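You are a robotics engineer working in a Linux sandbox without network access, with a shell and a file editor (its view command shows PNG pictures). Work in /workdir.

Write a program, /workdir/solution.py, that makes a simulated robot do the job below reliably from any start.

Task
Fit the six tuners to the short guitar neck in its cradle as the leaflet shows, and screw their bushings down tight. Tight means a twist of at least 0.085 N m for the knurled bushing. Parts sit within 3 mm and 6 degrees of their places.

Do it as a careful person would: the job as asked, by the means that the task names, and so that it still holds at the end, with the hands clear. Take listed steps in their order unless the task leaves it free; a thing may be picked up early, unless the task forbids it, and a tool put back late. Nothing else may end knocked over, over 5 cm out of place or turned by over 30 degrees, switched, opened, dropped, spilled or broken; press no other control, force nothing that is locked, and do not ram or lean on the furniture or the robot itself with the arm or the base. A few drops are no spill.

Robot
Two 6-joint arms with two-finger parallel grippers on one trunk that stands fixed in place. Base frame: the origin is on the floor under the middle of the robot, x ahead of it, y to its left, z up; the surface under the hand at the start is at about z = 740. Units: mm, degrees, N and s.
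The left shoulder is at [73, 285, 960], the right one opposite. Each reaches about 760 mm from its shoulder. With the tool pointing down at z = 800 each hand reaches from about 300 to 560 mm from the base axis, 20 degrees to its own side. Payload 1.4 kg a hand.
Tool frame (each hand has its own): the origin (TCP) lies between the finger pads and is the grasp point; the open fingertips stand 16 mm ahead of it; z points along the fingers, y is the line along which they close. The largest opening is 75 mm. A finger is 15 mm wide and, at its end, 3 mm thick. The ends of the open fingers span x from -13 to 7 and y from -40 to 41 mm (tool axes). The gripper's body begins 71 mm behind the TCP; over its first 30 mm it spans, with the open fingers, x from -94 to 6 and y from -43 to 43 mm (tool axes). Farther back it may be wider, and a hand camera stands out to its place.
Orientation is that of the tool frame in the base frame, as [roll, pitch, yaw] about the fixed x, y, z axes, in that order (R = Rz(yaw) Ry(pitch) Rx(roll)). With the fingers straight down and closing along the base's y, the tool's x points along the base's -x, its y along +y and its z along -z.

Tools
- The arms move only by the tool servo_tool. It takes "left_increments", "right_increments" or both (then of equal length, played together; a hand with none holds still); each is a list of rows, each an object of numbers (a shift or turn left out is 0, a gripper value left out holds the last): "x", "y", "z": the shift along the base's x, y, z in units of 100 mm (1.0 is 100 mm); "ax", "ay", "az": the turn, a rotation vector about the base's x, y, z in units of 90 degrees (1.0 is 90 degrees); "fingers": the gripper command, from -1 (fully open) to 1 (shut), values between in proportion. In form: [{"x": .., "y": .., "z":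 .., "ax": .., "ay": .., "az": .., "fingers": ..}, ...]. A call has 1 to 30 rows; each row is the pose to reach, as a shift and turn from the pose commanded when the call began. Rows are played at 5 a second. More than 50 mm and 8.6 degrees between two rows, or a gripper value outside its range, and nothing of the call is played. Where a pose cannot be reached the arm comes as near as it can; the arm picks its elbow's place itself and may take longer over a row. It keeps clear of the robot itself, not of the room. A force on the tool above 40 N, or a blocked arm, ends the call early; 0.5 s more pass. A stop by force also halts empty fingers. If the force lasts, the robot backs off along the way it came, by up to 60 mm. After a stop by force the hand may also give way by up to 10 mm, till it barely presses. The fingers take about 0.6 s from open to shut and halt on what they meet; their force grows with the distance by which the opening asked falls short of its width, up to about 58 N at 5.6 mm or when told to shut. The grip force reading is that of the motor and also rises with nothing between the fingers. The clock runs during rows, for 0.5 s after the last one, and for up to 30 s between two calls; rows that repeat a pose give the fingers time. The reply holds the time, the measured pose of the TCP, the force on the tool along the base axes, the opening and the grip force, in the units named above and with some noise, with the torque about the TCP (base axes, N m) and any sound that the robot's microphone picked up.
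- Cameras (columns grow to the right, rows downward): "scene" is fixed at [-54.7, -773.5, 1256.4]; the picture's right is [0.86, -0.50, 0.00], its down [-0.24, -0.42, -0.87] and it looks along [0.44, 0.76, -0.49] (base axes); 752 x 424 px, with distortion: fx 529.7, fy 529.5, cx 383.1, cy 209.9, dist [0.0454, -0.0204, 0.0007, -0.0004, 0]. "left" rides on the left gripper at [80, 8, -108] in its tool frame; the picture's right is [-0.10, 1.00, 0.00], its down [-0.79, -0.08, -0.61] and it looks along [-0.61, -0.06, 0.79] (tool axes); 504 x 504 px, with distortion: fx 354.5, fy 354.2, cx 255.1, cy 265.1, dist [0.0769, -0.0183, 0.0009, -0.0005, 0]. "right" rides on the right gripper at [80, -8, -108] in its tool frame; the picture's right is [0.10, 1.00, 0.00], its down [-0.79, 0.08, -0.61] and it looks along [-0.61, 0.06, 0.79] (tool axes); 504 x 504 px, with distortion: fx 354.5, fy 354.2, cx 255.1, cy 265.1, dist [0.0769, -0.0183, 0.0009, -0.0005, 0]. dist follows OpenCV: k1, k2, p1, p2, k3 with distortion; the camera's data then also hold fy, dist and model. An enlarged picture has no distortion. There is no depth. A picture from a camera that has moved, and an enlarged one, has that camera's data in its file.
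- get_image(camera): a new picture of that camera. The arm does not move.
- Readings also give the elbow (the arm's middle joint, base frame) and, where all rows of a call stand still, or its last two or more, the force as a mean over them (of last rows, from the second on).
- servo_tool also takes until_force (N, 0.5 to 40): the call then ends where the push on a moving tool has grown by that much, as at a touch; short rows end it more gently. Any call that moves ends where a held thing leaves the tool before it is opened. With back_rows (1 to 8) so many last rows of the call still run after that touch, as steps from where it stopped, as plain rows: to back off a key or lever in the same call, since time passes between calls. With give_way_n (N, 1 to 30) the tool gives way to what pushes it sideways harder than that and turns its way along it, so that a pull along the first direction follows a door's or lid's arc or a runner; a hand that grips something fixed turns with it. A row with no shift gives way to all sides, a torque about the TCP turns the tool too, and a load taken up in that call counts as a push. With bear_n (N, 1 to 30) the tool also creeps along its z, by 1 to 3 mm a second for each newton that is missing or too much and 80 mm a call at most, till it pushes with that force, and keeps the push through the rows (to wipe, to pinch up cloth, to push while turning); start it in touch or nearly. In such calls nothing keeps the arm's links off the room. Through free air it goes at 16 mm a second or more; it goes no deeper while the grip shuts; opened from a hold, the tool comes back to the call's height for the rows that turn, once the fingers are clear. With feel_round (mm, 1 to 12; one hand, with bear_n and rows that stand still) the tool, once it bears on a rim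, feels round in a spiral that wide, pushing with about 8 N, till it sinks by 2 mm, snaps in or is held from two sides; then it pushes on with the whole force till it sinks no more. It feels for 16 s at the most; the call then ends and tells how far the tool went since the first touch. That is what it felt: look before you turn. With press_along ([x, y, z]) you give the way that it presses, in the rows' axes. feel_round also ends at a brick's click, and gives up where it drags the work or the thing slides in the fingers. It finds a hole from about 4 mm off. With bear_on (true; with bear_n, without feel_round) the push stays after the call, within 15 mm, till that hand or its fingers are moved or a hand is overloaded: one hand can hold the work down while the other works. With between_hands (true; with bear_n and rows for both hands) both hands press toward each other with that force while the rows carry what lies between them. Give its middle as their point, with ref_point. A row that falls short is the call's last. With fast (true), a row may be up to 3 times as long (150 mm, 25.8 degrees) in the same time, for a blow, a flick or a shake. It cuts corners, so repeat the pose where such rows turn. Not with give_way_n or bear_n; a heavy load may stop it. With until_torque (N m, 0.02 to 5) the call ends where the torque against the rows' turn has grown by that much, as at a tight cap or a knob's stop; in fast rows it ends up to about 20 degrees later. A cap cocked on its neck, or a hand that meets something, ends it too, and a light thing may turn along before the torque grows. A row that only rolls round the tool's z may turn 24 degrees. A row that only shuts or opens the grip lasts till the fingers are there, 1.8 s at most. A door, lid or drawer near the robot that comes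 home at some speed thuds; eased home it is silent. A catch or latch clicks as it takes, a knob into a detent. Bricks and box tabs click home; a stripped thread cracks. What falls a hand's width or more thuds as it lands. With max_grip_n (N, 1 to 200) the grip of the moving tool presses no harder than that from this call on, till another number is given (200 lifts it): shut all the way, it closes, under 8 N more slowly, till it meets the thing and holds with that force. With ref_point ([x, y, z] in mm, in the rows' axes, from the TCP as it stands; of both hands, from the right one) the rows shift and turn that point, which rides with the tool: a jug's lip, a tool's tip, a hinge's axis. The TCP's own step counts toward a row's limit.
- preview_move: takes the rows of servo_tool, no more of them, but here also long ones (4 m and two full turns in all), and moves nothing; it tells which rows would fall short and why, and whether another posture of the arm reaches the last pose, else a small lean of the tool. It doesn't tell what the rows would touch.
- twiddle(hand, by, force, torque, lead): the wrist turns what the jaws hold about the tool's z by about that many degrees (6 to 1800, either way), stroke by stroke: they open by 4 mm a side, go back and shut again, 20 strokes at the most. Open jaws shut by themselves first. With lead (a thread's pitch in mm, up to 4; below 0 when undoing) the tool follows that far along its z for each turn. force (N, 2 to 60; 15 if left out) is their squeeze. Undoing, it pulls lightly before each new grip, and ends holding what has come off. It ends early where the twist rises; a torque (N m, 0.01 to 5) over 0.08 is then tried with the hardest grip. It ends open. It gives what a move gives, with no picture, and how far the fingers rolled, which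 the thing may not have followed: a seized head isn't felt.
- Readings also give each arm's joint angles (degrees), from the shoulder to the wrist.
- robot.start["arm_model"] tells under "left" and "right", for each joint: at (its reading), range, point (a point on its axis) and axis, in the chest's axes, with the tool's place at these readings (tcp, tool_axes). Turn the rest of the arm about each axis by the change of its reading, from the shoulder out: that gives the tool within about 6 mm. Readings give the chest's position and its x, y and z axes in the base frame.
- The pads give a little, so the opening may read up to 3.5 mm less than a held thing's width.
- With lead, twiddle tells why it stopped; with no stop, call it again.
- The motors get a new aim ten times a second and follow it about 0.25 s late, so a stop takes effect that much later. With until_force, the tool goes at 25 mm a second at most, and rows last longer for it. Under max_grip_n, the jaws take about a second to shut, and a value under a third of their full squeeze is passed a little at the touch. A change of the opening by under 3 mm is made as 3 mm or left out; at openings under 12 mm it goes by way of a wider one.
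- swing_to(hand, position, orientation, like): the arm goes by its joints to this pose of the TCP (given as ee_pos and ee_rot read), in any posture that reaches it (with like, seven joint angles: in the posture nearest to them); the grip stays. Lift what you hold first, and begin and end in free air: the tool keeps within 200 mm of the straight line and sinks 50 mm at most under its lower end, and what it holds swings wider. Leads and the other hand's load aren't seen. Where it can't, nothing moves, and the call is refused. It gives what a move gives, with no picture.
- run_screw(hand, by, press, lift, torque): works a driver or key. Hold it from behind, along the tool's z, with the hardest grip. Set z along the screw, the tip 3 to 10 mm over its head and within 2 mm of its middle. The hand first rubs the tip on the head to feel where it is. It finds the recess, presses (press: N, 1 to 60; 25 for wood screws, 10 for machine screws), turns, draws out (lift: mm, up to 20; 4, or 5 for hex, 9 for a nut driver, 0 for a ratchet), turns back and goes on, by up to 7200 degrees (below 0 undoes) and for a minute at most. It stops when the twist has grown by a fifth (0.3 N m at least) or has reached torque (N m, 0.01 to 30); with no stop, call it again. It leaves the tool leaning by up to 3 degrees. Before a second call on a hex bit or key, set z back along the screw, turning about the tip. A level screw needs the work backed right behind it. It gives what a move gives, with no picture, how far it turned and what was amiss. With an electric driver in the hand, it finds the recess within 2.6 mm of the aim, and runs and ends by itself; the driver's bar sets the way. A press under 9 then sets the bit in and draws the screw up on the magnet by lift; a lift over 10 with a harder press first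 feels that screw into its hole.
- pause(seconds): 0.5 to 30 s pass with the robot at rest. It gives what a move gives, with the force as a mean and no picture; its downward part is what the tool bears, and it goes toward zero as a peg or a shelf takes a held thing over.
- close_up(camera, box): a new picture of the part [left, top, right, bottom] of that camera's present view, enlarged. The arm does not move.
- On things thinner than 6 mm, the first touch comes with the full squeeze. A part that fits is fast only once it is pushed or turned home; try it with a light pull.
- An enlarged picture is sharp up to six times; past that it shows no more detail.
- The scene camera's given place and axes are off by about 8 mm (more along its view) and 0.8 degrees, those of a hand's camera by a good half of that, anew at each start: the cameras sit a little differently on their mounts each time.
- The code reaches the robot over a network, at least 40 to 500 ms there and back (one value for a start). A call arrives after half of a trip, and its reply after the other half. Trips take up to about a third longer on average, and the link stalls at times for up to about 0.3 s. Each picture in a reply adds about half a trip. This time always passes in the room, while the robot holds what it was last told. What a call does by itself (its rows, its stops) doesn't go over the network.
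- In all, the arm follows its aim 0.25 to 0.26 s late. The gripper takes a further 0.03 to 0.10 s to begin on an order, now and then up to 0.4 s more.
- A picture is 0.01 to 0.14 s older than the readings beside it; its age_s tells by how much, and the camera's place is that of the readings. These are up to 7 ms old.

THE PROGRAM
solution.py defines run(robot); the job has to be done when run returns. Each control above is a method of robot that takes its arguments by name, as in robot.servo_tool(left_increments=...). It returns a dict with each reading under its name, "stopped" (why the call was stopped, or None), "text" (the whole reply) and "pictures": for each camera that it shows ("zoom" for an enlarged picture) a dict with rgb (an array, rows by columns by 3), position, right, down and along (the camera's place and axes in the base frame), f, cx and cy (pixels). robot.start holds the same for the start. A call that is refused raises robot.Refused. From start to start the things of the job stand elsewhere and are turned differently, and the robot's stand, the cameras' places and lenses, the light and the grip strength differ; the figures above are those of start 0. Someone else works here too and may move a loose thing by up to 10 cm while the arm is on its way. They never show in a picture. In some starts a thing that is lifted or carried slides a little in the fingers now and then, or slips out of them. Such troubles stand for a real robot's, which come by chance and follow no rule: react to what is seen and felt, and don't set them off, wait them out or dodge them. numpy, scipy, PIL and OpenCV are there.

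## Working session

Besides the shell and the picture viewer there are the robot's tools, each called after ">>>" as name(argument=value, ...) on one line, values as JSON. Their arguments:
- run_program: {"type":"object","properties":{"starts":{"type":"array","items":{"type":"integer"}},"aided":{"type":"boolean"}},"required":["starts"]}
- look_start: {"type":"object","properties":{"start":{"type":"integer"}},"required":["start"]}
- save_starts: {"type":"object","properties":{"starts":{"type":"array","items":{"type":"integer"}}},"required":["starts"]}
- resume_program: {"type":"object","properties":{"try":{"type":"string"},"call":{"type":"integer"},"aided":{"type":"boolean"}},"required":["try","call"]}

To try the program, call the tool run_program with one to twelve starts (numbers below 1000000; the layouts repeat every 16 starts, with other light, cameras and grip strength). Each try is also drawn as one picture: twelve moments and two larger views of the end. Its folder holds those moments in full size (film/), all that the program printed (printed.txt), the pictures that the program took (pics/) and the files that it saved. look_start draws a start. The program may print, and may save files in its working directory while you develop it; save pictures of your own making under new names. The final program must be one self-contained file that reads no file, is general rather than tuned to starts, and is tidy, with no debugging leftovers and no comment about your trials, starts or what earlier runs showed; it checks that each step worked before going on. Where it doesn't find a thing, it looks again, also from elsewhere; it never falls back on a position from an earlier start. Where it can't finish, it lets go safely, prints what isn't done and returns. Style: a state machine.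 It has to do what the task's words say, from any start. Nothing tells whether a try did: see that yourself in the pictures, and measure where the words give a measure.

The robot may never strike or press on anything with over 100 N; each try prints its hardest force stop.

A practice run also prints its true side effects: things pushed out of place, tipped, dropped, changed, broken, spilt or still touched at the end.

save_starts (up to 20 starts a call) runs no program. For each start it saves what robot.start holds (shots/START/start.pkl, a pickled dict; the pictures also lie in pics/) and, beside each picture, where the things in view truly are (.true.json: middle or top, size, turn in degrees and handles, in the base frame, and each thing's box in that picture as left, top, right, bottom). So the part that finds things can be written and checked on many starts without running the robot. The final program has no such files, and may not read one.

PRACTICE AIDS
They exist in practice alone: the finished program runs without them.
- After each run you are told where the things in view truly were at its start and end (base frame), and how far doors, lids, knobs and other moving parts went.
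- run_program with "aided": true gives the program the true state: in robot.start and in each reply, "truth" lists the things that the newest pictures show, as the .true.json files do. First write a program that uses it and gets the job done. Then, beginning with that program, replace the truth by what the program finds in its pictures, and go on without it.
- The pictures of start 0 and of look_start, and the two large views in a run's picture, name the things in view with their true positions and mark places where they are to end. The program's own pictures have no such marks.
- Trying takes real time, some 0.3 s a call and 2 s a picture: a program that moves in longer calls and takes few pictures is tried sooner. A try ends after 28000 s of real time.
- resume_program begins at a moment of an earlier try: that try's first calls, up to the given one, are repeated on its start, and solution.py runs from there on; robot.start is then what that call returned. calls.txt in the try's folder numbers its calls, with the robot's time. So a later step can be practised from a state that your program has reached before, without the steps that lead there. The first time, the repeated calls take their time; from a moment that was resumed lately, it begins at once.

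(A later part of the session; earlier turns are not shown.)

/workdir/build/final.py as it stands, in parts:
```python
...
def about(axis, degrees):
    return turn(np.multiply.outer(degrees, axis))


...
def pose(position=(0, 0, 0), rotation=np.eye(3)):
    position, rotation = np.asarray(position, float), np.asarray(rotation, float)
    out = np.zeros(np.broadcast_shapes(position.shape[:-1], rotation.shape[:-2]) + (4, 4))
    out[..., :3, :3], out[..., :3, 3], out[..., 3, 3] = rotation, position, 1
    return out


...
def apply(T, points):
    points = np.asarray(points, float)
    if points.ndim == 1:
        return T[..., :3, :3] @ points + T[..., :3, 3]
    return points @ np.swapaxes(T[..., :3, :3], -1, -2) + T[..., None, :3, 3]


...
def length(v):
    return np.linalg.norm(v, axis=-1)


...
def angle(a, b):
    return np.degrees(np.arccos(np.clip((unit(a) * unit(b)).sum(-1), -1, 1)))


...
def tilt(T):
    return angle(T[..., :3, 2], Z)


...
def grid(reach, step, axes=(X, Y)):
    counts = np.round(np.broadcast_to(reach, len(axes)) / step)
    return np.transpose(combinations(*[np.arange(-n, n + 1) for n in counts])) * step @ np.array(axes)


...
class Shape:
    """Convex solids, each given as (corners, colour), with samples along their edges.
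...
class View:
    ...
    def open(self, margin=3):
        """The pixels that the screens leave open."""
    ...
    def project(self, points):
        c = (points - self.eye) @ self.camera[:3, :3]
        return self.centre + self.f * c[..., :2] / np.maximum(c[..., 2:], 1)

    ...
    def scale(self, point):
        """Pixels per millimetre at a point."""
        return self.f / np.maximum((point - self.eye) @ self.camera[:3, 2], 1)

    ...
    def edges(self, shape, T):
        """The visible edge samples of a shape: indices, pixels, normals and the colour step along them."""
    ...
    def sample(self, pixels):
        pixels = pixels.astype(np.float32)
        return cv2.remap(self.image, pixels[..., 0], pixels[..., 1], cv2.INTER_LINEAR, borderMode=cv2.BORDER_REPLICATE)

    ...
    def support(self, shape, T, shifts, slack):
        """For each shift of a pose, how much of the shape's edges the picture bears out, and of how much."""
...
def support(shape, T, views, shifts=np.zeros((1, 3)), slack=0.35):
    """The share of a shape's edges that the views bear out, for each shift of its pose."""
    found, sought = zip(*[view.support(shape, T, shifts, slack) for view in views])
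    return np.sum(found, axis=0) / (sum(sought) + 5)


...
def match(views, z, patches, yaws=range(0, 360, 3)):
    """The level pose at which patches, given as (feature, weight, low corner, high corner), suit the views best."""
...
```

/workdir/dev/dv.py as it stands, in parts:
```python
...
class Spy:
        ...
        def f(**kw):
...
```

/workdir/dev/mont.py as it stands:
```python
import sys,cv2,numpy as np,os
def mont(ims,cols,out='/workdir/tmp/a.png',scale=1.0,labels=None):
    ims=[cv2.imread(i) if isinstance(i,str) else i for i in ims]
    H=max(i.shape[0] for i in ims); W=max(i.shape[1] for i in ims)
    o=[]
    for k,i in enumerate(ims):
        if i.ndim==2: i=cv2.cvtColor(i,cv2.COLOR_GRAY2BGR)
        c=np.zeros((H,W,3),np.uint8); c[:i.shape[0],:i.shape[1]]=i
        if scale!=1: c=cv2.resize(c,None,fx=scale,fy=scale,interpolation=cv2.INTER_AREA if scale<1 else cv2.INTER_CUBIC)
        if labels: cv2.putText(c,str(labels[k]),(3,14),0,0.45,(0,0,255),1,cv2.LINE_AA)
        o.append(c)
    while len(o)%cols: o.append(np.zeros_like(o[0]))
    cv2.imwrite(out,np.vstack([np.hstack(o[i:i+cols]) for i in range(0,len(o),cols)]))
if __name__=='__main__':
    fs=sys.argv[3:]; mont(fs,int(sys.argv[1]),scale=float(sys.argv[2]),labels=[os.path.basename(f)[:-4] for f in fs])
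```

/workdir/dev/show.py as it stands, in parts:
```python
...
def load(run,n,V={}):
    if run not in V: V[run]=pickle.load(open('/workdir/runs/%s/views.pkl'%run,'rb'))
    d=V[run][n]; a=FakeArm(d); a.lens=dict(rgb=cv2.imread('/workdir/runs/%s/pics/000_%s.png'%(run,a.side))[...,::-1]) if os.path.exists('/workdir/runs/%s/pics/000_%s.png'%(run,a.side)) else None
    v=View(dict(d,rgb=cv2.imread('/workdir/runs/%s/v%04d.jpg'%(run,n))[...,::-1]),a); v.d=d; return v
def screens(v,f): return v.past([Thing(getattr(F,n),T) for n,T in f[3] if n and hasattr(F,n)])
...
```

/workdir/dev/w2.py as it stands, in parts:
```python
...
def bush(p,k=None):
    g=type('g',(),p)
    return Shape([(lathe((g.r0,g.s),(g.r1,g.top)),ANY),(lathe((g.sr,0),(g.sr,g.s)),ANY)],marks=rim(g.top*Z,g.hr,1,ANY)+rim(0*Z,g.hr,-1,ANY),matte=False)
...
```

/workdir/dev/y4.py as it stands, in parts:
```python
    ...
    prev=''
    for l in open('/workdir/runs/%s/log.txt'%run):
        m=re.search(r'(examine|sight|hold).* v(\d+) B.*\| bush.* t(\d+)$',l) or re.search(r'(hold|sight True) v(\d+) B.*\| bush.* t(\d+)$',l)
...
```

```bash
cd /workdir; cat dev/harness.py dev/go.py dev/off.py dev/ed.py dev/y2.py dev/show.py dev/m.py; ls dev
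```

```text
"""runs the built program with logging; STOP=callable(job,state) ends early; resumes from pickles"""
from dv import *
import traceback,io,glob,builtins
LOG=None; VIEWS=[]; SPY=None
def log(*a):
    LOG.write(' '.join(str(x) for x in a)+'\n'); LOG.flush()
def short(t): return '%s%s y%d t%d'%(t['name'].split()[-1][:4],[int(c) for c in t['centre']],t.get('yaw',0),t.get('tilt',0))
def near(p,n=1):
    T=[t for t in SPY.truth if 'centre' in t and any(k in t['name'] for k in('sealed','knurled','guitar neck'))]
    return ' '.join(short(t) for t in sorted(T,key=lambda t:length(np.subtract(t['centre'],p)))[:n])
def P(T): return '%s t%.1f b%.0f'%(T[:3,3].round(1),tilt(T),bearing(T[:3,0]))
def wrap(cls,name,after=None,before=None):
    f=getattr(cls,name)
    def g(*a,**k):
        b=before(*a,**k) if before else None
        r=f(*a,**k)
        if after: after(r,b,*a,**k)
        return r
    setattr(cls,name,g)
NAMES={id(getattr(F,n)):n for n in 'TUNER BUSHING CRADLE NECK BOARD POST LEAFLET'.split()}
class Pick(pickle.Pickler):
    def persistent_id(s,o):
        if isinstance(o,Spy): return 'robot'
        return GLOBALS.get(id(o))
class Unpick(pickle.Unpickler):
    def persistent_load(s,k): return SPY if k=='robot' else eval(k,vars(F))
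GLOBALS={id(eval(k,vars(F))):k for k in [n for n,v in vars(F).items() if isinstance(v,(Shape,Kind,Grip))]+['%s.grips[%d]'%(k,i) for k in('TUNERS','BUSHINGS') for i in range(len(getattr(F,k).grips))]}
def install():
    def say(*a):
        log('PRINT',*a); builtins.print(*a); e=sys.exc_info()[1]
        if e is not None and not isinstance(e,Trouble): log(traceback.format_exc())
    F.print=say
    import dv; dv.print=log
    def looked(v,b,arm,point=None,size=None):
        v.n=len(VIEWS); v.rec=dict(pack(v),call=SPY.n,truth=[t for t in SPY.truth if 'centre' in t],point=point,size=size,fits=[]); v.rec.pop('png'); v.rec['pic']=SPY.npic; VIEWS.append(v.rec)
        cv2.imwrite('v%04d.jpg'%v.n,v.rgb[...,::-1],[cv2.IMWRITE_JPEG_QUALITY,95])
    wrap(Arm,'look',looked)
    def fitted(r,b,shape,T,views,*a,**k):
        for v in views: v.rec['fits'].append((NAMES.get(id(shape)),r.pose,r.support,[(GLOBALS.get(id(t.shape)),t.pose.copy()) for t in v.screens[1:]]))
    wrap(F,'fit',fitted)
    last=lambda:'v%d '%(len(VIEWS)-1)+' '.join('%s%.2f'%(k[0],max(f[2] for f in VIEWS[-1]['fits'] if f[0]==k)) for k in dict.fromkeys(f[0] for f in VIEWS[-1]['fits']) if k)
    wrap(Scene,'examine',lambda r,b,s,arm,p,lv:log('  examine',p.round(),last(),'->',(s.parts[-1].kind.name+' '+P(s.parts[-1].pose)+' | '+near(s.parts[-1].middle)) if len(s.dismissed)==b else 'nothing'),lambda s,*a:len(s.dismissed))
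    wrap(Scene,'take_stock',lambda r,b,s,arm,*a:log('  stock v%d'%r.n,arm.side,'parts',len(s.parts),'dropped',[p.middle.round() for p in b if p not in s.parts]),lambda s,*a:list(s.parts))
    wrap(Scene,'sight',lambda r,b,s,p,arm:log('  sight',r,last(),P(p.pose),'moved',gap(b,p.pose)[:3].round(1),'|',near(p.middle)),lambda s,p,arm:p.pose)
    wrap(Scene,'track',lambda r,b,s,t,v,*a,**k:(not r or v.rec['size']) and log('  track',NAMES[id(t.shape)],r,last(),P(t.pose),'moved',gap(b,t.pose).round(1)),lambda s,t,*a,**k:t.pose)
    wrap(Scene,'track_fretboard',lambda r,b,s,v:log('  fretboard',r,last(),P(s.neck.pose),'moved',gap(b,s.neck.pose).round(1),'|',near(s.neck.middle if 0 else apply(s.neck.pose,[0,217,0]))),lambda s,v:s.neck.pose)
    wrap(Scene,'local',lambda r,b,s,t,v:log('    local',last(),gap(t.pose,r@t.pose).round(1)))
    wrap(Scene,'check_tuner',lambda r,b,s,p,v:log('  check_tuner',r,gap(s.pocket(b),p.pose).round(1),'|',near(p.middle)),lambda s,p,v:p.place)
    wrap(Scene,'check_bushing',lambda r,b,s,p,v:log('  check_bushing',r if r is None else round(r,2),last(),P(p.pose),'|',near(p.middle)))
    wrap(Scene,'find_large_things',lambda r,b,s,v:log('  large',[t and P(t.pose) for t in(s.neck,s.board,s.leaflet)]))
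    wrap(Job,'study_hold',lambda r,b,j,v,*a:log('  hold',last(),'w%.1f'%j.hold.arm.width,'offset',j.hold.offset[:3,3].round(1),'change',gap(b,j.hold.offset).round(1),'at',P(j.hold.thing.pose),'|',near(j.hold.thing.middle)),lambda j,*a:j.hold.offset)
    wrap(Job,'sink',lambda r,b,j,m,d,u:log('  sink',d,r,'lag',gap(raised(m,-d)@inv(j.hold.offset),j.hold.arm.tool())[:3].round(1),'F',j.hold.arm.force,'before %.1f'%u),lambda j,*a:j.hold.arm.force[2])
    wrap(Job,'take',lambda r,b,j,c,*a:log('  took w%.1f'%c.arm.width,SPY.stamp()),lambda j,c,*a:log('  take cost %.1f'%c.cost,c.arm.side,'w',c.grip.width,P(c.tool),'q',c.arm.joints(c.tool).round()))
    wrap(Route,'destination',lambda r,b,s,h:log('  destination',r[0],P(r[1]),'q',h.arm.joints(r[1]@inv(h.offset)).round()))
    wrap(Arm,'grip',lambda r,b,a,o,**k:VERBOSE and log('    grip',o,'w%.1f'%a.width,'err',gap(a.goal,a.tool())[:3].round(1),'F',a.force))
    wrap(Arm,'follow',lambda r,b,a,p,*x,**k:k.get('free',True) or log('    turn',r,'q6 %.0f lag %.2f'%(a.q[5],(a.aim-a.q)[5]),'err',gap(a.goal,a.tool())[:3].round(1),'F',a.force,'M',a.torque))
    for nm in('line','creep'): wrap(Arm,nm,lambda r,b,a,T,*x,nm=nm,**k:VERBOSE>1 and log('      ',nm,r,'by',gap(b,T)[:3].round(1),'err',gap(T,a.tool()).round(1),'F',a.force),lambda a,*x,**k:a.tool())
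    wrap(F,'strokes',lambda r,b,*a:log('  strokes',r[0].side,len(r[1])*5,'lean %.0f'%(180-tilt(r[1][0])),'q3min %.0f'%r[0].joints(r[1])[:,2].min()))
VERBOSE=0
def main(robot,stop=None,resume=None,hook=None):
    global LOG,SPY
    LOG=open('log.txt','w'); SPY=Spy(robot); install(); state=State.CALIBRATE
    if resume:
        job,name=Unpick(open(resume,'rb')).load(); state=State[name]; SPY.n=int(resume.split('_')[-1][:-4])
    else: job=Job(SPY)
    os.makedirs('states',exist_ok=True)
    class Stop(BaseException): pass
    for st in State:
        def before(j,*a,st=st):
            if st is not State.DECIDE:
                log('==',st.name,SPY.stamp()); Pick(open('states/%s_%d.pkl'%(st.name,SPY.n),'wb')).dump((j,st.name))
                if stop and stop(j,st): raise Stop
        wrap(Job,st.value,None,before)
    if hook: state=hook(job,state) or state
    try: job.run(state)
    except Stop: pass
    except Exception: log(traceback.format_exc()); builtins.print(traceback.format_exc()[-700:])
    log('END',SPY.stamp()); builtins.print(SPY.stamp()); pickle.dump(VIEWS,open('views.pkl','wb'))
"""python3 dev/go.py STOPS [resume.pkl] : builds and writes the harness stub"""
import sys,glob
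sys.path.insert(0,'/workdir/dev'); import build
build.build()
stops=sys.argv[1]; res=None
if len(sys.argv)>2 and sys.argv[2]!='-':
    res=glob.glob('/workdir/runs/%s/states/*_%s.pkl'%tuple(sys.argv[2].split(':')))[0]; print(res)
extra=sys.argv[3] if len(sys.argv)>3 else ''
cond='s.name in %r'%stops.split(',') if not stops.startswith('=') else stops[1:]
open('/workdir/solution.py','w').write("import sys\nsys.path.insert(0,'/workdir/dev')\nfrom harness import *\n%s\ndef run(robot): main(robot,stop=lambda j,s:%s,resume=%r,hook=globals().get('hook'))\n"%(extra,cond,res))
"""offline: load a saved state with a kinematic stand-in for the robot"""
from harness import *
import harness
class Halt(Exception): pass
class Fake:
    Refused=Halt
    def __init__(s): s.job=None; s.n=0; s.rows=[]
    def servo_tool(s,**k):
        out=dict(stopped=None,text='',pictures={})
        for a in s.job.arms:
            T=forward(a.side,a.aim); w=a.width
            if a.side+'_increments' in k:
                R=k[a.side+'_increments']; st=np.array([[r[c] for c in('x','y','z','ax','ay','az')] for r in R])*np.repeat([100,90],3)
                Ts=nudged(T,st); q=inverse(a.side,Ts); s.rows.append(q); T=Ts[-1]
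                if 'fingers' in R[-1]: w=37.5*(1-R[-1]['fingers'])
            out.update({a.side+'_ee_pos':T[:3,3],a.side+'_ee_rot':Rotation.from_matrix(T[:3,:3]).as_euler('xyz',degrees=True),a.side+'_gripper_width':w,a.side+'_wrist_force':np.zeros(3),a.side+'_wrist_torque':np.zeros(3)})
        return out
    def close_up(s,**k): raise Halt
def state(run,call):
    harness.SPY=Fake(); f=glob.glob('/workdir/runs/%s/states/*_%s.pkl'%(run,call))[0]
    job,name=Unpick(open(f,'rb')).load(); harness.SPY.job=job; return job,name
def step(job,name):
    try: return getattr(job,State[name].value)()
    except Halt: pass
def edit(p,*pairs):
    p='/workdir/src/'+p+'.py'; s=open(p).read()
    for a,b in pairs:
        assert s.count(a)==1,(p,a,s.count(a))
        s=s.replace(a,b)
    open(p,'w').write(s)
def span(p,a,b,new):
    p='/workdir/src/'+p+'.py'; s=open(p).read(); assert s.count(a)==1,(a,s.count(a)); i=s.index(a); j=s.index(b,i) if b else len(s); open(p,'w').write(s[:i]+new+s[j:])
from off import *
np.set_printoptions(linewidth=200,suppress=True,precision=1)
def why(run,call,kind):
    j,n=Unpick.__call__ if 0 else (None,None)
    harness.SPY=Fake(); f=glob.glob('/workdir/runs/%s/states/FETCH_%s.pkl'%(run,call))[0]
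    j,n=Unpick(open(f,'rb')).load(); harness.SPY.job=j; s=j.scene
    places=[p for p in range(6) if p not in s.fitted(kind)]; goals=np.vstack([s.goals(kind,p) for p in places])
    t=time.time(); R=Route(kind,goals,s,j.arms,True); print(run,'route %.1fs'%(time.time()-t),'clearings',clearings(s,j.arms)[:,:2].tolist())
    print(' stage values',R.values.reshape(-1,len(kind.laydowns),12).min(2))
    for part in s.loose(kind):
        print(' part',P(part.pose),'z axis',part.pose[:3,2].round(2),'pick',R.pick(part).cost)
        turns,sur=kind.likenesses; rel=s.relief(part)
        sunk=np.clip(-rel.room(part.pose[None],part.shape.corners)[0],0,3); poses=anchored(kind,part.anchor+sunk*Z,part.pose[:3,:3]@turns)
        for (arm,g),on in zip(R.options,R.onward):
            tools=poses[:,None]@g.tools; e=effort(arm,tools,g,rel).min(0); ok=reachable(arm,tools).any(0)
            lean=np.degrees(np.arctan2(-g.tools[:,2,0],-g.tools[:,2,2])).round()
            print('  ',arm.side,g.width,'reachable',np.unique(lean[ok]).astype(int).tolist(),'\n      free',np.unique(lean[e<99]).astype(int).tolist(),'\n      onward',np.unique(lean[on<99]).astype(int).tolist(),'both',((e+on)<99).sum())
    return j,R
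if __name__=='__main__':
    why(sys.argv[1],sys.argv[2],getattr(F,sys.argv[3]))
"""python3 dev/show.py run n[,n..] [KINDS] : views with best fits -> tmp/a.png"""
from dv import *
def load(run,n,V={}):
    if run not in V: V[run]=pickle.load(open('/workdir/runs/%s/views.pkl'%run,'rb'))
    d=V[run][n]; a=FakeArm(d); a.lens=dict(rgb=cv2.imread('/workdir/runs/%s/pics/000_%s.png'%(run,a.side))[...,::-1]) if os.path.exists('/workdir/runs/%s/pics/000_%s.png'%(run,a.side)) else None
    v=View(dict(d,rgb=cv2.imread('/workdir/runs/%s/v%04d.jpg'%(run,n))[...,::-1]),a); v.d=d; return v
def screens(v,f): return v.past([Thing(getattr(F,n),T) for n,T in f[3] if n and hasattr(F,n)])
if __name__=='__main__':
    ims=[]; mode=sys.argv[3] if len(sys.argv)>3 else 'both'
    for n in map(int,sys.argv[2].split(',')):
        v=load(sys.argv[1],n); raw=overlay(v,[]); im=raw.copy()
        if mode!='raw':
            fs=v.d['fits']; print(n,[(f[0],round(f[2],2),f[1][:3,3].round(1),round(tilt(f[1]))) for f in fs][-6:])
            for k in dict.fromkeys(f[0] for f in fs):
                f=max([f for f in fs if f[0]==k],key=lambda f:f[2])
                if k:
                    idx,px,_,col=screens(v,f).edges(getattr(F,k),f[1])
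                    for p,c in zip(px,col): cv2.circle(im,tuple((p*16).astype(int)),14,(0,0,255) if c.any() else (0,255,0),-1,cv2.LINE_AA,4)
        cv2.putText(im,str(n),(5,18),0,.6,(0,255,255),2)
        ims+=[raw,im] if mode=='both' else [im]
    ims=[cv2.resize(i,(504,504)) for i in ims]; c=min(len(ims),4 if len(ims)>6 else 3 if len(ims)!=4 else 2)
    ims+=[ims[0]*0]*(-len(ims)%c); out=np.vstack([np.hstack(ims[i:i+c]) for i in range(0,len(ims),c)])
    if c>2: out=cv2.resize(out,None,fx=1280/out.shape[1],fy=1280/out.shape[1],interpolation=cv2.INTER_AREA)
    cv2.imwrite('/workdir/tmp/a.png',out)
"""python3 dev/m.py run:n run:n ... : best fits of several runs' views -> tmp/a.png"""
from show import *
ims=[]
for a in sys.argv[1:]:
    run,n=a.split(':'); run=glob_run=run if '_' in run else None; v=load(run,int(n)); im=overlay(v,[]); fs=v.d['fits']
    for k in dict.fromkeys(f[0] for f in fs):
        f=max([f for f in fs if f[0]==k],key=lambda f:f[2])
        if k and (k not in('TUNER','BUSHING') or f[2]>.5):
            idx,px,_,col=screens(v,f).edges(getattr(F,k),f[1])
            for p,c in zip(px,col): cv2.circle(im,tuple((p*16).astype(int)),12,(0,0,255) if k!='BUSHING' else (0,255,0),-1,cv2.LINE_AA,4)
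    cv2.putText(im,a,(5,22),0,.8,(0,255,255),2); ims.append(cv2.resize(im,(504,504)))
c=min(len(ims),4 if len(ims)>6 else 3 if len(ims)!=4 else 2); ims+=[ims[0]*0]*(-len(ims)%c); out=np.vstack([np.hstack(ims[i:i+c]) for i in range(0,len(ims),c)])
if c>2: out=cv2.resize(out,None,fx=1280/out.shape[1],fy=1280/out.shape[1],interpolation=cv2.INTER_AREA)
cv2.imwrite('/workdir/tmp/a.png',out)
__pycache__
build.py
collect0.py
collect1.py
collect2.py
data.py
dv.py
e1.py
e2.py
e3.py
e4.py
e5.py
e6.py
ed.py
edge.py
go.py
harness.py
kin.py
layouts.py
m.py
mont.py
mot.py
off.py
plot.py
rect.py
rect2.py
rv.py
sf.py
sfit.py
sfm1.py
sfm2.py
sfm3.py
shapes.py
show.py
t1.py
t2.py
t3.py
t4.py
t5.py
t6.py
t7.py
u1.py
u2.py
u3.py
u4.py
u5.py
v1.py
v2.py
v3.py
v4.py
v5.py
v6.py
vis.py
w1.py
w2.py
w3.py
w4.py
w5.py
w6.py
w7.py
w8.py
x1.py
x2.py
x3.py
x4.py
x5.py
x6.py
xlib.py
xp.py
y1.py
y2.py
y3.py
y4.py
```

```bash
cd /workdir; cp -r src tmp/src_047; grep -n "t180\|t17[0-9]" runs/046_start7/log.txt | cut -c1-220 | head -30; echo; grep -n "t180\|t17[0-9]\|PRINT" runs/047_start6/log.txt | cut -c1-220 | head -50; cat dev/dv.py
```

```text
11:  examine [ 504. -215.  747.] v42 B0.87 -> bushing [ 504.2 -214.6  740.8] t3.9 b0 | bush[506, -212, 746] y-178 t180
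34:  take cost 0.0 right w 17 [ 442.1 -394.3  758.8] t179.6 b165 q [-15.  50.  85.  46.  -2.  -0.]
64:  take cost 0.0 right w 17 [ 377.7 -246.1  768.4] t179.8 b90 q [  1.  28. 122.  30.  -2.  91.]
84:  take cost 0.0 right w 17 [ 324.4 -277.6  768.2] t179.4 b129 q [ -4.  25. 128.  28.  -3.  47.]
106:  take cost 0.0 right w 17 [ 395.5 -341.3  759.2] t179.8 b90 q [-15.  34. 114.  32.  -2.  75.]
128:  take cost 0.4 right w 17 [ 483.1 -256.5  767.7] t175.0 b-177 q [ 5. 51. 80. 44. -3.  1.]
151:  take cost 8.5 right w 5 [ 219.  -191.1  772.2] t178.4 b-129 q [ 37.  13. 144.  22.  -2. -15.]
163:  take cost 0.0 right w 17 [ 395.7 -393.4  758.7] t179.4 b60 q [-24.  33. 116.  30.  -2.  96.]
201:  take cost 0.2 left w 47 [474.9 187.8 765.8] t171.1 b-92 q [ -6.  44.  95.  37.  10. -93.]
239:  take cost 1.0 right w 13 [ 412.8 -241.   768.7] t178.9 b151 q [  5.  40. 101.  39.  -1.  34.]
258:  sight True v152 B0.88 [ 506.5 -210.2  737.1] t4.6 b0 moved [-0.3 -0.   2.1] | bush[506, -212, 746] y-178 t180
259:  take cost 1.0 right w 13 [ 506.  -212.9  756.5] t175.4 b105 q [ 6. 51. 83. 43.  0. 80.]
263:  hold v154 B0.85 w12.6 offset [ 2.3 -0.3 20.3] change [-1.2 -0.   0.3  0.2 -1.6  0.1] at [ 504.1 -212.8  801.4] t5.7 b-0 | bush[503, -213, 810] y-179 t179
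266:  hold v155 B0.86 w12.6 offset [ 2.1 -0.3 20.2] change [-0.2 -0.  -0.1  0.3 -1.1  0.1] at [340.2 -96.5 833.4] t1.0 b60 | bush[341, -96, 842] y-119 t174
268:  hold v156 B0.87 w12.6 offset [ 2.1 -0.4 20.2] change [-0.  -0.1  0.   0.2  0.  -0. ] at [342.4 -95.9 818.3] t0.2 b60 | bush[343, -96, 827] y-119 t174
270:  hold v157 B0.86 w12.6 offset [ 2.1 -0.5 20.3] change [ 0.  -0.   0.   0.2  0.1 -0. ] at [342.7 -96.6 810. ] t0.3 b60 | bush[343, -96, 819] y-119 t174
274:  hold v158 B0.87 w12.6 offset [ 2.1 -0.5 20.3] change [-0.  -0.  -0.   0.2 -0.1 -0. ] at [340.3 -97.2 800.9] t0.6 b60 | bush[342, -98, 811] y-119 t173
276:  hold v159 B0.87 w12.6 offset [ 2.8 -0.6 18.9] change [-0.1 -0.  -0.   0.2 -0.3  0. ] at [342.1 -95.1 818.7] t0.2 b60 | bush[344, -96, 826] y-119 t174
278:  hold v160 B0.86 w12.6 offset [ 2.7 -0.6 18.9] change [-0.1 -0.  -0.1  0.1 -0.4  0. ] at [341.1 -96.4 809.6] t0.4 b60 | bush[342, -96, 817] y-119 t173
282:  check_bushing 1 v161  [341.5 -97.1 785.9] t0.4 b0 | bush[340, -97, 797] y-122 t180
288:  take cost 1.4 right w 13 [ 579.6 -341.5  757.6] t176.3 b61 q [-11.  66.  54.  59.  -6. 108.]
334:  take cost 1.7 right w 13 [ 377.2 -198.4  770. ] t178.5 b135 q [ 11.  33. 113.  34.  -1.  56.]
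354:  take cost 3.2 right w 13 [ 337.7 -196.8  769.9] t178.9 b121 q [ 12.  26. 124.  30.  -1.  71.]

18:  examine [610. -26. 747.] v48 B0.88 -> bushing [609.6 -25.9 742. ] t3.3 b-0 | bush[607, -25, 746] y-175 t180
171:  take cost 0.0 left w 17 [298.3 -20.6 760.5] t179.6 b74 q [-59.  46.  90.  42.  -0.  47.]
307:  take cost 0.0 left w 17 [313.9  24.  759. ] t178.9 b121 q [-50.  46.  92.  42.  -1.  10.]
346:  take cost 0.1 left w 47 [529.8 356.9 758.6] t170.0 b-89 q [  8.  55.  73.  49. -11. -83.]
383:  take cost 0.0 right w 13 [316.1 130.7 758.3] t179.0 b135 q [ 54.  62.  60.  59.   0. 101.]
410:  take cost 1.8 left w 13 [524.9  14.9 757.4] t170.4 b28 q [-39.  67.  53.  55. -10. 113.]
436:  take cost 2.9 right w 13 [478.7 -49.9 768.2] t175.5 b120 q [24. 62. 60. 60. -5. 85.]
508:PRINT Trouble in CARRY: the bushing can't be brought on as it lies in the fingers
512:PRINT Trouble in CARRY: the bushing can't be brought on as it lies in the fingers
516:PRINT Trouble in CARRY: the bushing can't be brought on as it lies in the fingers
531:  take cost 0.0 left w 13 [558.6 410.8 757. ] t178.8 b91 q [ 8. 65. 56. 59. -0. 97.]
556:  examine [608. -26. 747.] v309 B0.89 -> bushing [607.4 -26.5 742.1] t2.8 b0 | bush[607, -25, 746] y-175 t180
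561:  sight True v312 B0.87 [608.3 -22.2 741.4] t3.9 b1 moved [ 0.2  0.2 -0.5] | bush[607, -25, 746] y-175 t180
564:PRINT Trouble in FETCH: the jaws closed on 7 mm instead of 13
576:  sight True v316 B0.85 [609.5 -24.9 740.6] t4.1 b1 moved [-0.1  0.3  0.1] | bush[610, -26, 746] y-167 t180
579:PRINT Trouble in FETCH: the jaws closed on 7 mm instead of 13
592:  sight True v321 B0.94 [611.9 -25.9 751.3] t179.8 b-0 moved [ 1.4 -0.2 15.8] | bush[612, -29, 746] y-165 t180
594:PRINT Trouble in FETCH: there is no way to take a bushing
"""dev helpers around the built program"""
import sys,time,pickle,os,cv2,numpy as np
sys.path[:0]=['/workdir/build','/workdir/dev']
import final as F
from final import *
np.set_printoptions(precision=2,suppress=True,linewidth=200)
class Spy:
    """wraps the robot: counts calls, keeps the truth, prints stops"""
    def __init__(s,robot): s.r=robot; s.start=robot.start; s.Refused=robot.Refused; s.n=0; s.truth=robot.start.get('truth',[]); s.known={}; s.last=robot.start; s.t0=time.time(); s.npic=0
    def __getattr__(s,name):
        def f(**kw):
            r=getattr(s.r,name)(**kw); s.n+=1
            if 'clock' in r: s.last=r
            if r['pictures']: s.truth=r.get('truth',[]); s.npic+=1
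            head=r['text'].split('clock')[0].strip()
            if 'clock' in r and (r['stopped'] or head): print('   [%d] %s stopped=%s | %s'%(s.n,name,r['stopped'],head[:250]))
            for l in r['text'].split('\n'):
                if 'sound' in l or ('out of reach' in l and l not in head): print('   [%d]'%s.n,l[:250])
            return r
        return f
    def stamp(s): return '[%d t=%.0f real=%.0f pics=%d]'%(s.n,s.last['clock'],time.time()-s.t0,s.npic)
def overlay(view,items,scale=1):
    im=cv2.resize(np.ascontiguousarray(view.rgb[...,::-1]),None,fx=scale,fy=scale,interpolation=cv2.INTER_CUBIC)
    for shape,T in items:
        idx,px,n,col=view.edges(shape,T)
        for p,c in zip(px,col): cv2.circle(im,tuple(((p+.5)*scale*16-8).astype(int)),12,(0,0,255) if c.any() else (0,255,0),-1,cv2.LINE_AA,4)
    return im
def pack(v,**kw):
    return dict(png=cv2.imencode('.png',v.rgb)[1],f=v.f,cx=v.centre[0],cy=v.centre[1],side=v.arm.side,q=v.q,slack=v.slack,width=v.width,errors=v.arm.errors.copy(),mount=v.arm.given_mount,**kw)
class FakeArm(ArmModel):
    def __init__(s,d): s.side=d['side']; s.errors=d['errors']; s.given_mount=d['mount']; s.q=d['q']; s.slack=d['slack']; s.width=d['width']
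def unpack(d,errors=None,run=None):
    a=FakeArm(d)
    if run: a.lens=dict(rgb=cv2.imread(run+'/pics/000_%s.png'%a.side)[...,::-1])
    if errors is not None: a.errors=errors
    v=View(dict(d,rgb=cv2.imdecode(d['png'],1)),a); v.d=d; return v
from mont import mont
```

```bash
cd /workdir/dev; python3 show.py 046_start7 152,154,155,157 both; cp ../tmp/a.png ../tmp/b.png; sed -n 555,600p ../runs/047_start6/log.txt | cut -c1-200
```

```text
152 [('BUSHING', np.float64(0.88), array([ 506.5, -210.2,  737.1]), 5)]
154 [('BUSHING', np.float64(0.85), array([ 504.1, -212.8,  801.4]), 6)]
155 [('BUSHING', np.float64(0.86), array([340.2, -96.5, 833.4]), 1), ('NECK', np.float64(0.92), array([318.2, -54.9, 790.1]), 0), ('POST', np.float64(0.89), array([341.9, -97.1, 765. ]), 0)]
157 [('BUSHING', np.float64(0.86), array([342.7, -96.6, 810. ]), 0), ('NECK', np.float64(0.92), array([318.2, -55. , 789.9]), 0), ('POST', np.float64(0.83), array([341.9, -97.2, 764.7]), 0)]
== SEARCH [692 t=1473 real=2991 pics=308]
  examine [608. -26. 747.] v309 B0.89 -> bushing [607.4 -26.5 742.1] t2.8 b0 | bush[607, -25, 746] y-175 t180
  examine [457.  37. 759.] v310 B0.48 T0.53 -> nothing
  stock v308 right parts 12 dropped []
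== FETCH [697 t=1484 real=3008 pics=311]
  stock v311 left parts 12 dropped []
  sight True v312 B0.87 [608.3 -22.2 741.4] t3.9 b1 moved [ 0.2  0.2 -0.5] | bush[607, -25, 746] y-175 t180
  take cost 8.8 left w 13 [604.9 -16.8 761. ] t151.5 b-96 q [ -23.   75.   44.   37.   17. -113.]
  track BUSHING True v313 B0.58 [608.3 -24.9 741.4] t3.9 b1 moved [-0.  -2.6 -0.   0.1  0.   0. ]
PRINT Trouble in FETCH: the jaws closed on 7 mm instead of 13
== RECOVER [706 t=1508 real=3027 pics=314]
== INSPECT [708 t=1513 real=3033 pics=314]
  track NECK True v314 N0.70 [417.4  95.8 789.9] t0.5 b-0 moved [-1.9 -1.1 -0.3  0.4  0.3 -0.3]
  track NECK True v314 N0.70 [417.3  96.  789.7] t0.0 b-0 moved [-0.1  0.1  0.   0.   0.   0. ]
  check_bushing 1 v314 N0.70 [441.9  95.1 785.8] t0.1 b-0 | bush[441, 95, 798] y-16 t0
  check_bushing 7 v314 N0.70 [440.8  54.2 791.7] t0.0 b-0 | bush[441, 53, 798] y90 t0
  check_bushing 5 v314 N0.70 [393.6  95.6 789.8] t0.1 b-0 | bush[393, 95, 798] y-45 t0
  check_bushing 5 v314 N0.70 [393.1  54.2 789.8] t0.2 b-0 | bush[393, 54, 798] y90 t0
  check_bushing 3 v314 N0.70 [441.5 137.6 787.8] t0.1 b-0 | bush[441, 137, 798] y-28 t0
== FETCH [710 t=1516 real=3038 pics=315]
  stock v315 left parts 12 dropped []
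  sight True v316 B0.85 [609.5 -24.9 740.6] t4.1 b1 moved [-0.1  0.3  0.1] | bush[610, -26, 746] y-167 t180
  take cost 12.4 left w 13 [605.8 -22.5 761.5] t152.1 b-96 q [ -23.   76.   41.   38.   16. -114.]
  track BUSHING True v317 B0.87 [609.1 -27.  740.3] t4.2 b1 moved [-0.5 -2.1 -0.3  0.1 -0.1  0. ]
PRINT Trouble in FETCH: the jaws closed on 7 mm instead of 13
== RECOVER [718 t=1530 real=3052 pics=318]
== INSPECT [720 t=1534 real=3056 pics=318]
  track NECK True v318 N0.82 [417.8  96.6 791.9] t0.3 b-0 moved [0.5 0.6 2.1 0.3 0.  0.2]
  track NECK True v318 N0.82 [417.8  96.2 790.1] t0.0 b-0 moved [-0.  -0.5  0.4 -0.  -0.   0. ]
  check_bushing 5 v318 N0.82 [442.7  96.7 790.1] t0.3 b-0 | bush[441, 95, 798] y-16 t0
  check_bushing 5 v318 N0.82 [441.9  54.1 790.1] t0.1 b-0 | bush[441, 53, 798] y90 t0
  check_bushing 5 v318 N0.82 [394.   96.6 790.1] t0.2 b-0 | bush[393, 95, 798] y-45 t0
  check_bushing 3 v318 N0.82 [393.8  54.2 788.1] t0.1 b-0 | bush[393, 54, 798] y90 t0
  check_bushing 5 v318 N0.82 [442.1 138.5 790.1] t0.1 b-0 | bush[441, 137, 798] y-28 t0
== FETCH [722 t=1537 real=3061 pics=319]
  examine [552. -45. 754.] v320 B0.25 T0.16 -> nothing
  stock v319 left parts 12 dropped []
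  sight True v321 B0.94 [611.9 -25.9 751.3] t179.8 b-0 moved [ 1.4 -0.2 15.8] | bush[612, -29, 746] y-165 t180
== FETCH [726 t=1546 real=3082 pics=322]
PRINT Trouble in FETCH: there is no way to take a bushing
== RECOVER [726 t=1546 real=3086 pics=322]
END [726 t=1546 real=3086 pics=322]
```

View /workdir/tmp/b.png

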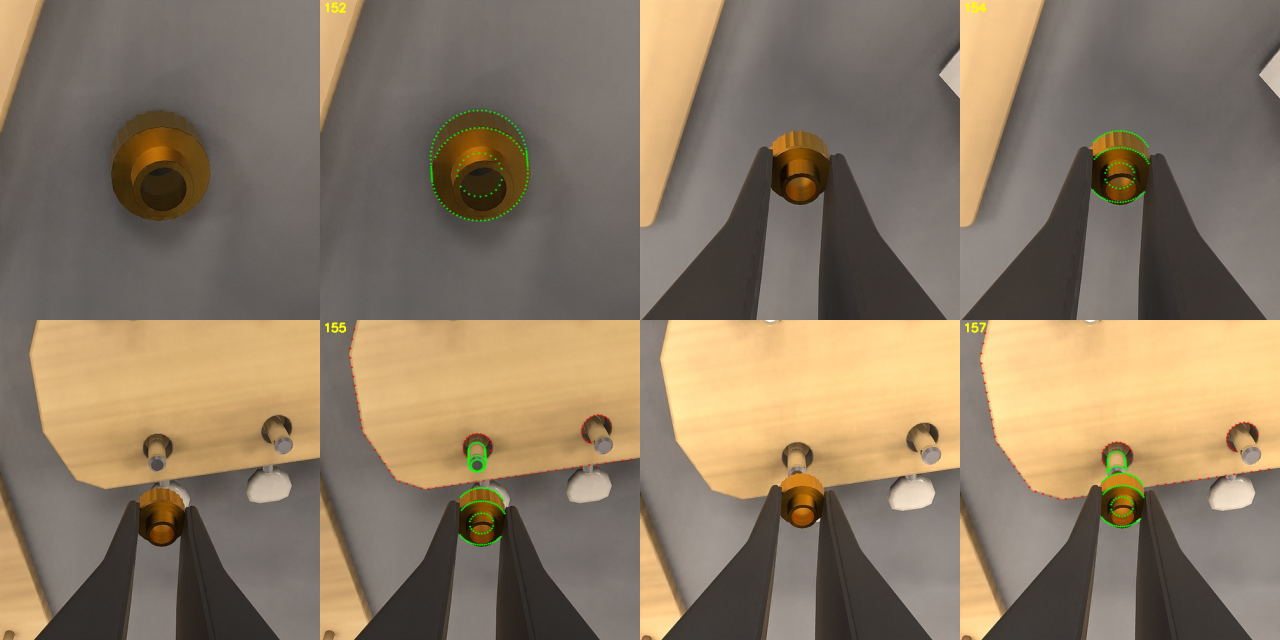

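```bash
cd /workdir/dev; cat > z1.py <<'E'
from show import *
import glob,re
BORE=Shape([(s,None) for s in BUSHING.solids],0.7,rim(BUSHING_TOP*Z,3.2,1,ANY)+rim(0*Z,3.2,-1,ANY),matte=False)
FLIP=pose(HEAD)@pose(rotation=about(X,180))@pose(-HEAD)
def crisp(v,T):
    idx,px,n,col=v.edges(BORE,T)
    if len(idx)<8: return np.nan
    mid=apply(T,BORE.point[idx].mean(0)); sc=v.scale(mid)
    sh=grid(0.5,0.1,v.camera[:3,:2].T)
    spots=px[:,None]+(v.project(mid+sh)-v.project(mid))
    ac=n[:,None]*max(0.2*sc,1.0)
    p=length(v.sample(spots+ac)-v.sample(spots-ac))
    return np.mean(np.log(p+.1),0).max()
out=[]
for run in sorted(glob.glob('/workdir/runs/04[67]_*')):
    run=run.split('/')[-1]; n0=0
    for l in open('/workdir/runs/%s/log.txt'%run):
        m=re.match(r'  (sight True|hold|examine \[.*\]) v(\d+) B([\d.]+).*\| bush.* t(\d+)',l)
        if not m: continue
        t=int(m[4]); kind=m[1][:4]
        if 30<t<150: continue
        if kind=='hold' and t<30:
            n0+=1
            if n0%6!=1: continue
        v=load(run,int(m[2])); f=max([f for f in v.d['fits'] if f[0]=='BUSHING'],key=lambda f:f[2]); v=screens(v,f); T=f[1]
        if tilt(T)>90: T=T@FLIP
        up=crisp(v,T); dn=crisp(v,T@FLIP)
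        out.append((run,int(m[2]),kind,t,angle(v.eye-T[:3,3],T[:3,2]),up,dn,support(BUSHING,T,[v])[0],support(BUSHING,T@FLIP,[v])[0]))
    load.__defaults__[0].clear()
pickle.dump(out,open('../tmp/z1.pkl','wb'))
for k in('exam','sigh','hold'):
    for inv_ in(0,1):
        o=[x for x in out if x[2]==k and (x[3]>90)==inv_]
        d=np.array([x[5]-x[6] for x in o]); print(k,'inverted' if inv_ else 'upright',len(o),'nan',np.isnan(d).sum(),np.nanpercentile(d,[0,2,10,50,90,100]) if len(o) else '')
        o=sorted(o,key=lambda x:(x[5]-x[6])*(-1 if inv_ else 1))
        for x in o[:6]: print('    ',x[:4],np.round(x[4:],2))
E
time python3 z1.py
```

```text
Traceback (most recent call last):
  File "/workdir/dev/z1.py", line 25, in <module>
    v=load(run,int(m[2])); f=max([f for f in v.d['fits'] if f[0]=='BUSHING'],key=lambda f:f[2]); v=screens(v,f); T=f[1]
  File "/workdir/dev/show.py", line 4, in load
    if run not in V: V[run]=pickle.load(open('/workdir/runs/%s/views.pkl'%run,'rb'))
                                        ~~~~^^^^^^^^^^^^^^^^^^^^^^^^^^^^^^^^^^^^^^^
FileNotFoundError: [Errno 2] No such file or directory: '/workdir/runs/046_start6/views.pkl'

real	0m2.166s
user	0m2.177s
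sys	0m0.152s
```

```bash
cd /workdir/dev; sed -i "s|    run=run.split('/')\[-1\]; n0=0|    if not os.path.exists(run+'/views.pkl'): continue\n    run=run.split('/')[-1]; n0=0|" z1.py; time python3 z1.py
```

```text
exam upright 122 nan 3 [-2.47 -0.    0.32  2.16  2.63  2.97]
     ('046_start1', 104, 'exam', 0) [91.01 -1.56  0.91  0.33  0.78]
     ('047_start9', 40, 'exam', 0) [1.62 2.03 2.05 0.91 0.65]
     ('047_start9', 41, 'exam', 0) [4.73 1.9  1.91 0.92 0.66]
     ('047_start1', 44, 'exam', 0) [1.33 1.98 1.98 0.91 0.55]
     ('047_start2', 208, 'exam', 0) [4.61 2.29 2.28 0.92 0.66]
     ('046_start7', 46, 'exam', 0) [30.56 -0.02 -0.03  0.9   0.74]
exam inverted 3 nan 0 [-1.73 -1.72 -1.68 -1.47 -1.17 -1.1 ]
     ('047_start6', 309, 'exam', 180) [8.91 0.75 1.85 0.9  0.86]
     ('047_start6', 48, 'exam', 180) [14.34  0.63  2.1   0.88  0.82]
     ('046_start7', 42, 'exam', 180) [20.37 -0.12  1.61  0.88  0.83]
sigh upright 72 nan 0 [-0.    0.04  0.93  1.85  2.7   3.94]
     ('047_start6', 267, 'sigh', 0) [3.05 2.81 2.81 0.91 0.65]
     ('047_start9', 194, 'sigh', 0) [7.01 2.38 2.35 0.92 0.66]
     ('047_start3', 192, 'sigh', 0) [4.94 2.66 2.61 0.92 0.67]
     ('047_start2', 201, 'sigh', 0) [7.47 2.5  2.15 0.93 0.62]
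     ('047_start6', 287, 'sigh', 0) [8.3  2.49 1.87 0.93 0.62]
     ('046_start2', 205, 'sigh', 0) [9.4  2.39 1.75 0.93 0.69]
sigh inverted 4 nan 0 [-2.91 -2.83 -2.49 -1.5  -1.4  -1.36]
     ('046_start7', 152, 'sigh', 180) [19.   -0.23  1.14  0.88  0.82]
     ('047_start6', 312, 'sigh', 180) [11.12  0.19  1.68  0.87  0.87]
     ('047_start6', 316, 'sigh', 180) [12.34  0.17  1.67  0.86  0.83]
     ('047_start6', 321, 'sigh', 180) [62.18 -0.48  2.43  0.69  0.94]
hold upright 63 nan 0 [-0.    0.24  0.93  1.28  1.66  2.19]
     ('046_start2', 218, 'hold', 12) [3.09 1.57 1.58 0.88 0.62]
     ('046_start2', 212, 'hold', 12) [4.68 1.63 1.58 0.88 0.64]
     ('047_start13', 184, 'hold', 0) [32.    1.15  0.32  0.9   0.7 ]
     ('047_start1', 158, 'hold', 0) [32.44  1.26  0.44  0.9   0.7 ]
     ('047_start6', 291, 'hold', 2) [10.58  2.07  1.19  0.91  0.74]
     ('047_start9', 144, 'hold', 0) [30.23  1.25  0.34  0.89  0.67]
hold inverted 7 nan 0 [-1.07 -1.07 -1.06 -1.   -0.85 -0.76]
     ('046_start7', 158, 'hold', 173) [28.54  0.4   1.16  0.87  0.86]
     ('046_start7', 154, 'hold', 179) [29.34  0.32  1.24  0.85  0.89]
     ('046_start7', 157, 'hold', 174) [28.56  0.48  1.44  0.86  0.86]
     ('046_start7', 160, 'hold', 173) [27.97  0.45  1.45  0.86  0.87]
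     ('046_start7', 159, 'hold', 174) [28.33  0.44  1.49  0.87  0.86]
     ('046_start7', 156, 'hold', 174) [28.42  0.37  1.42  0.88  0.87]
real	0m8.420s
user	0m7.964s
sys	0m0.556s
```

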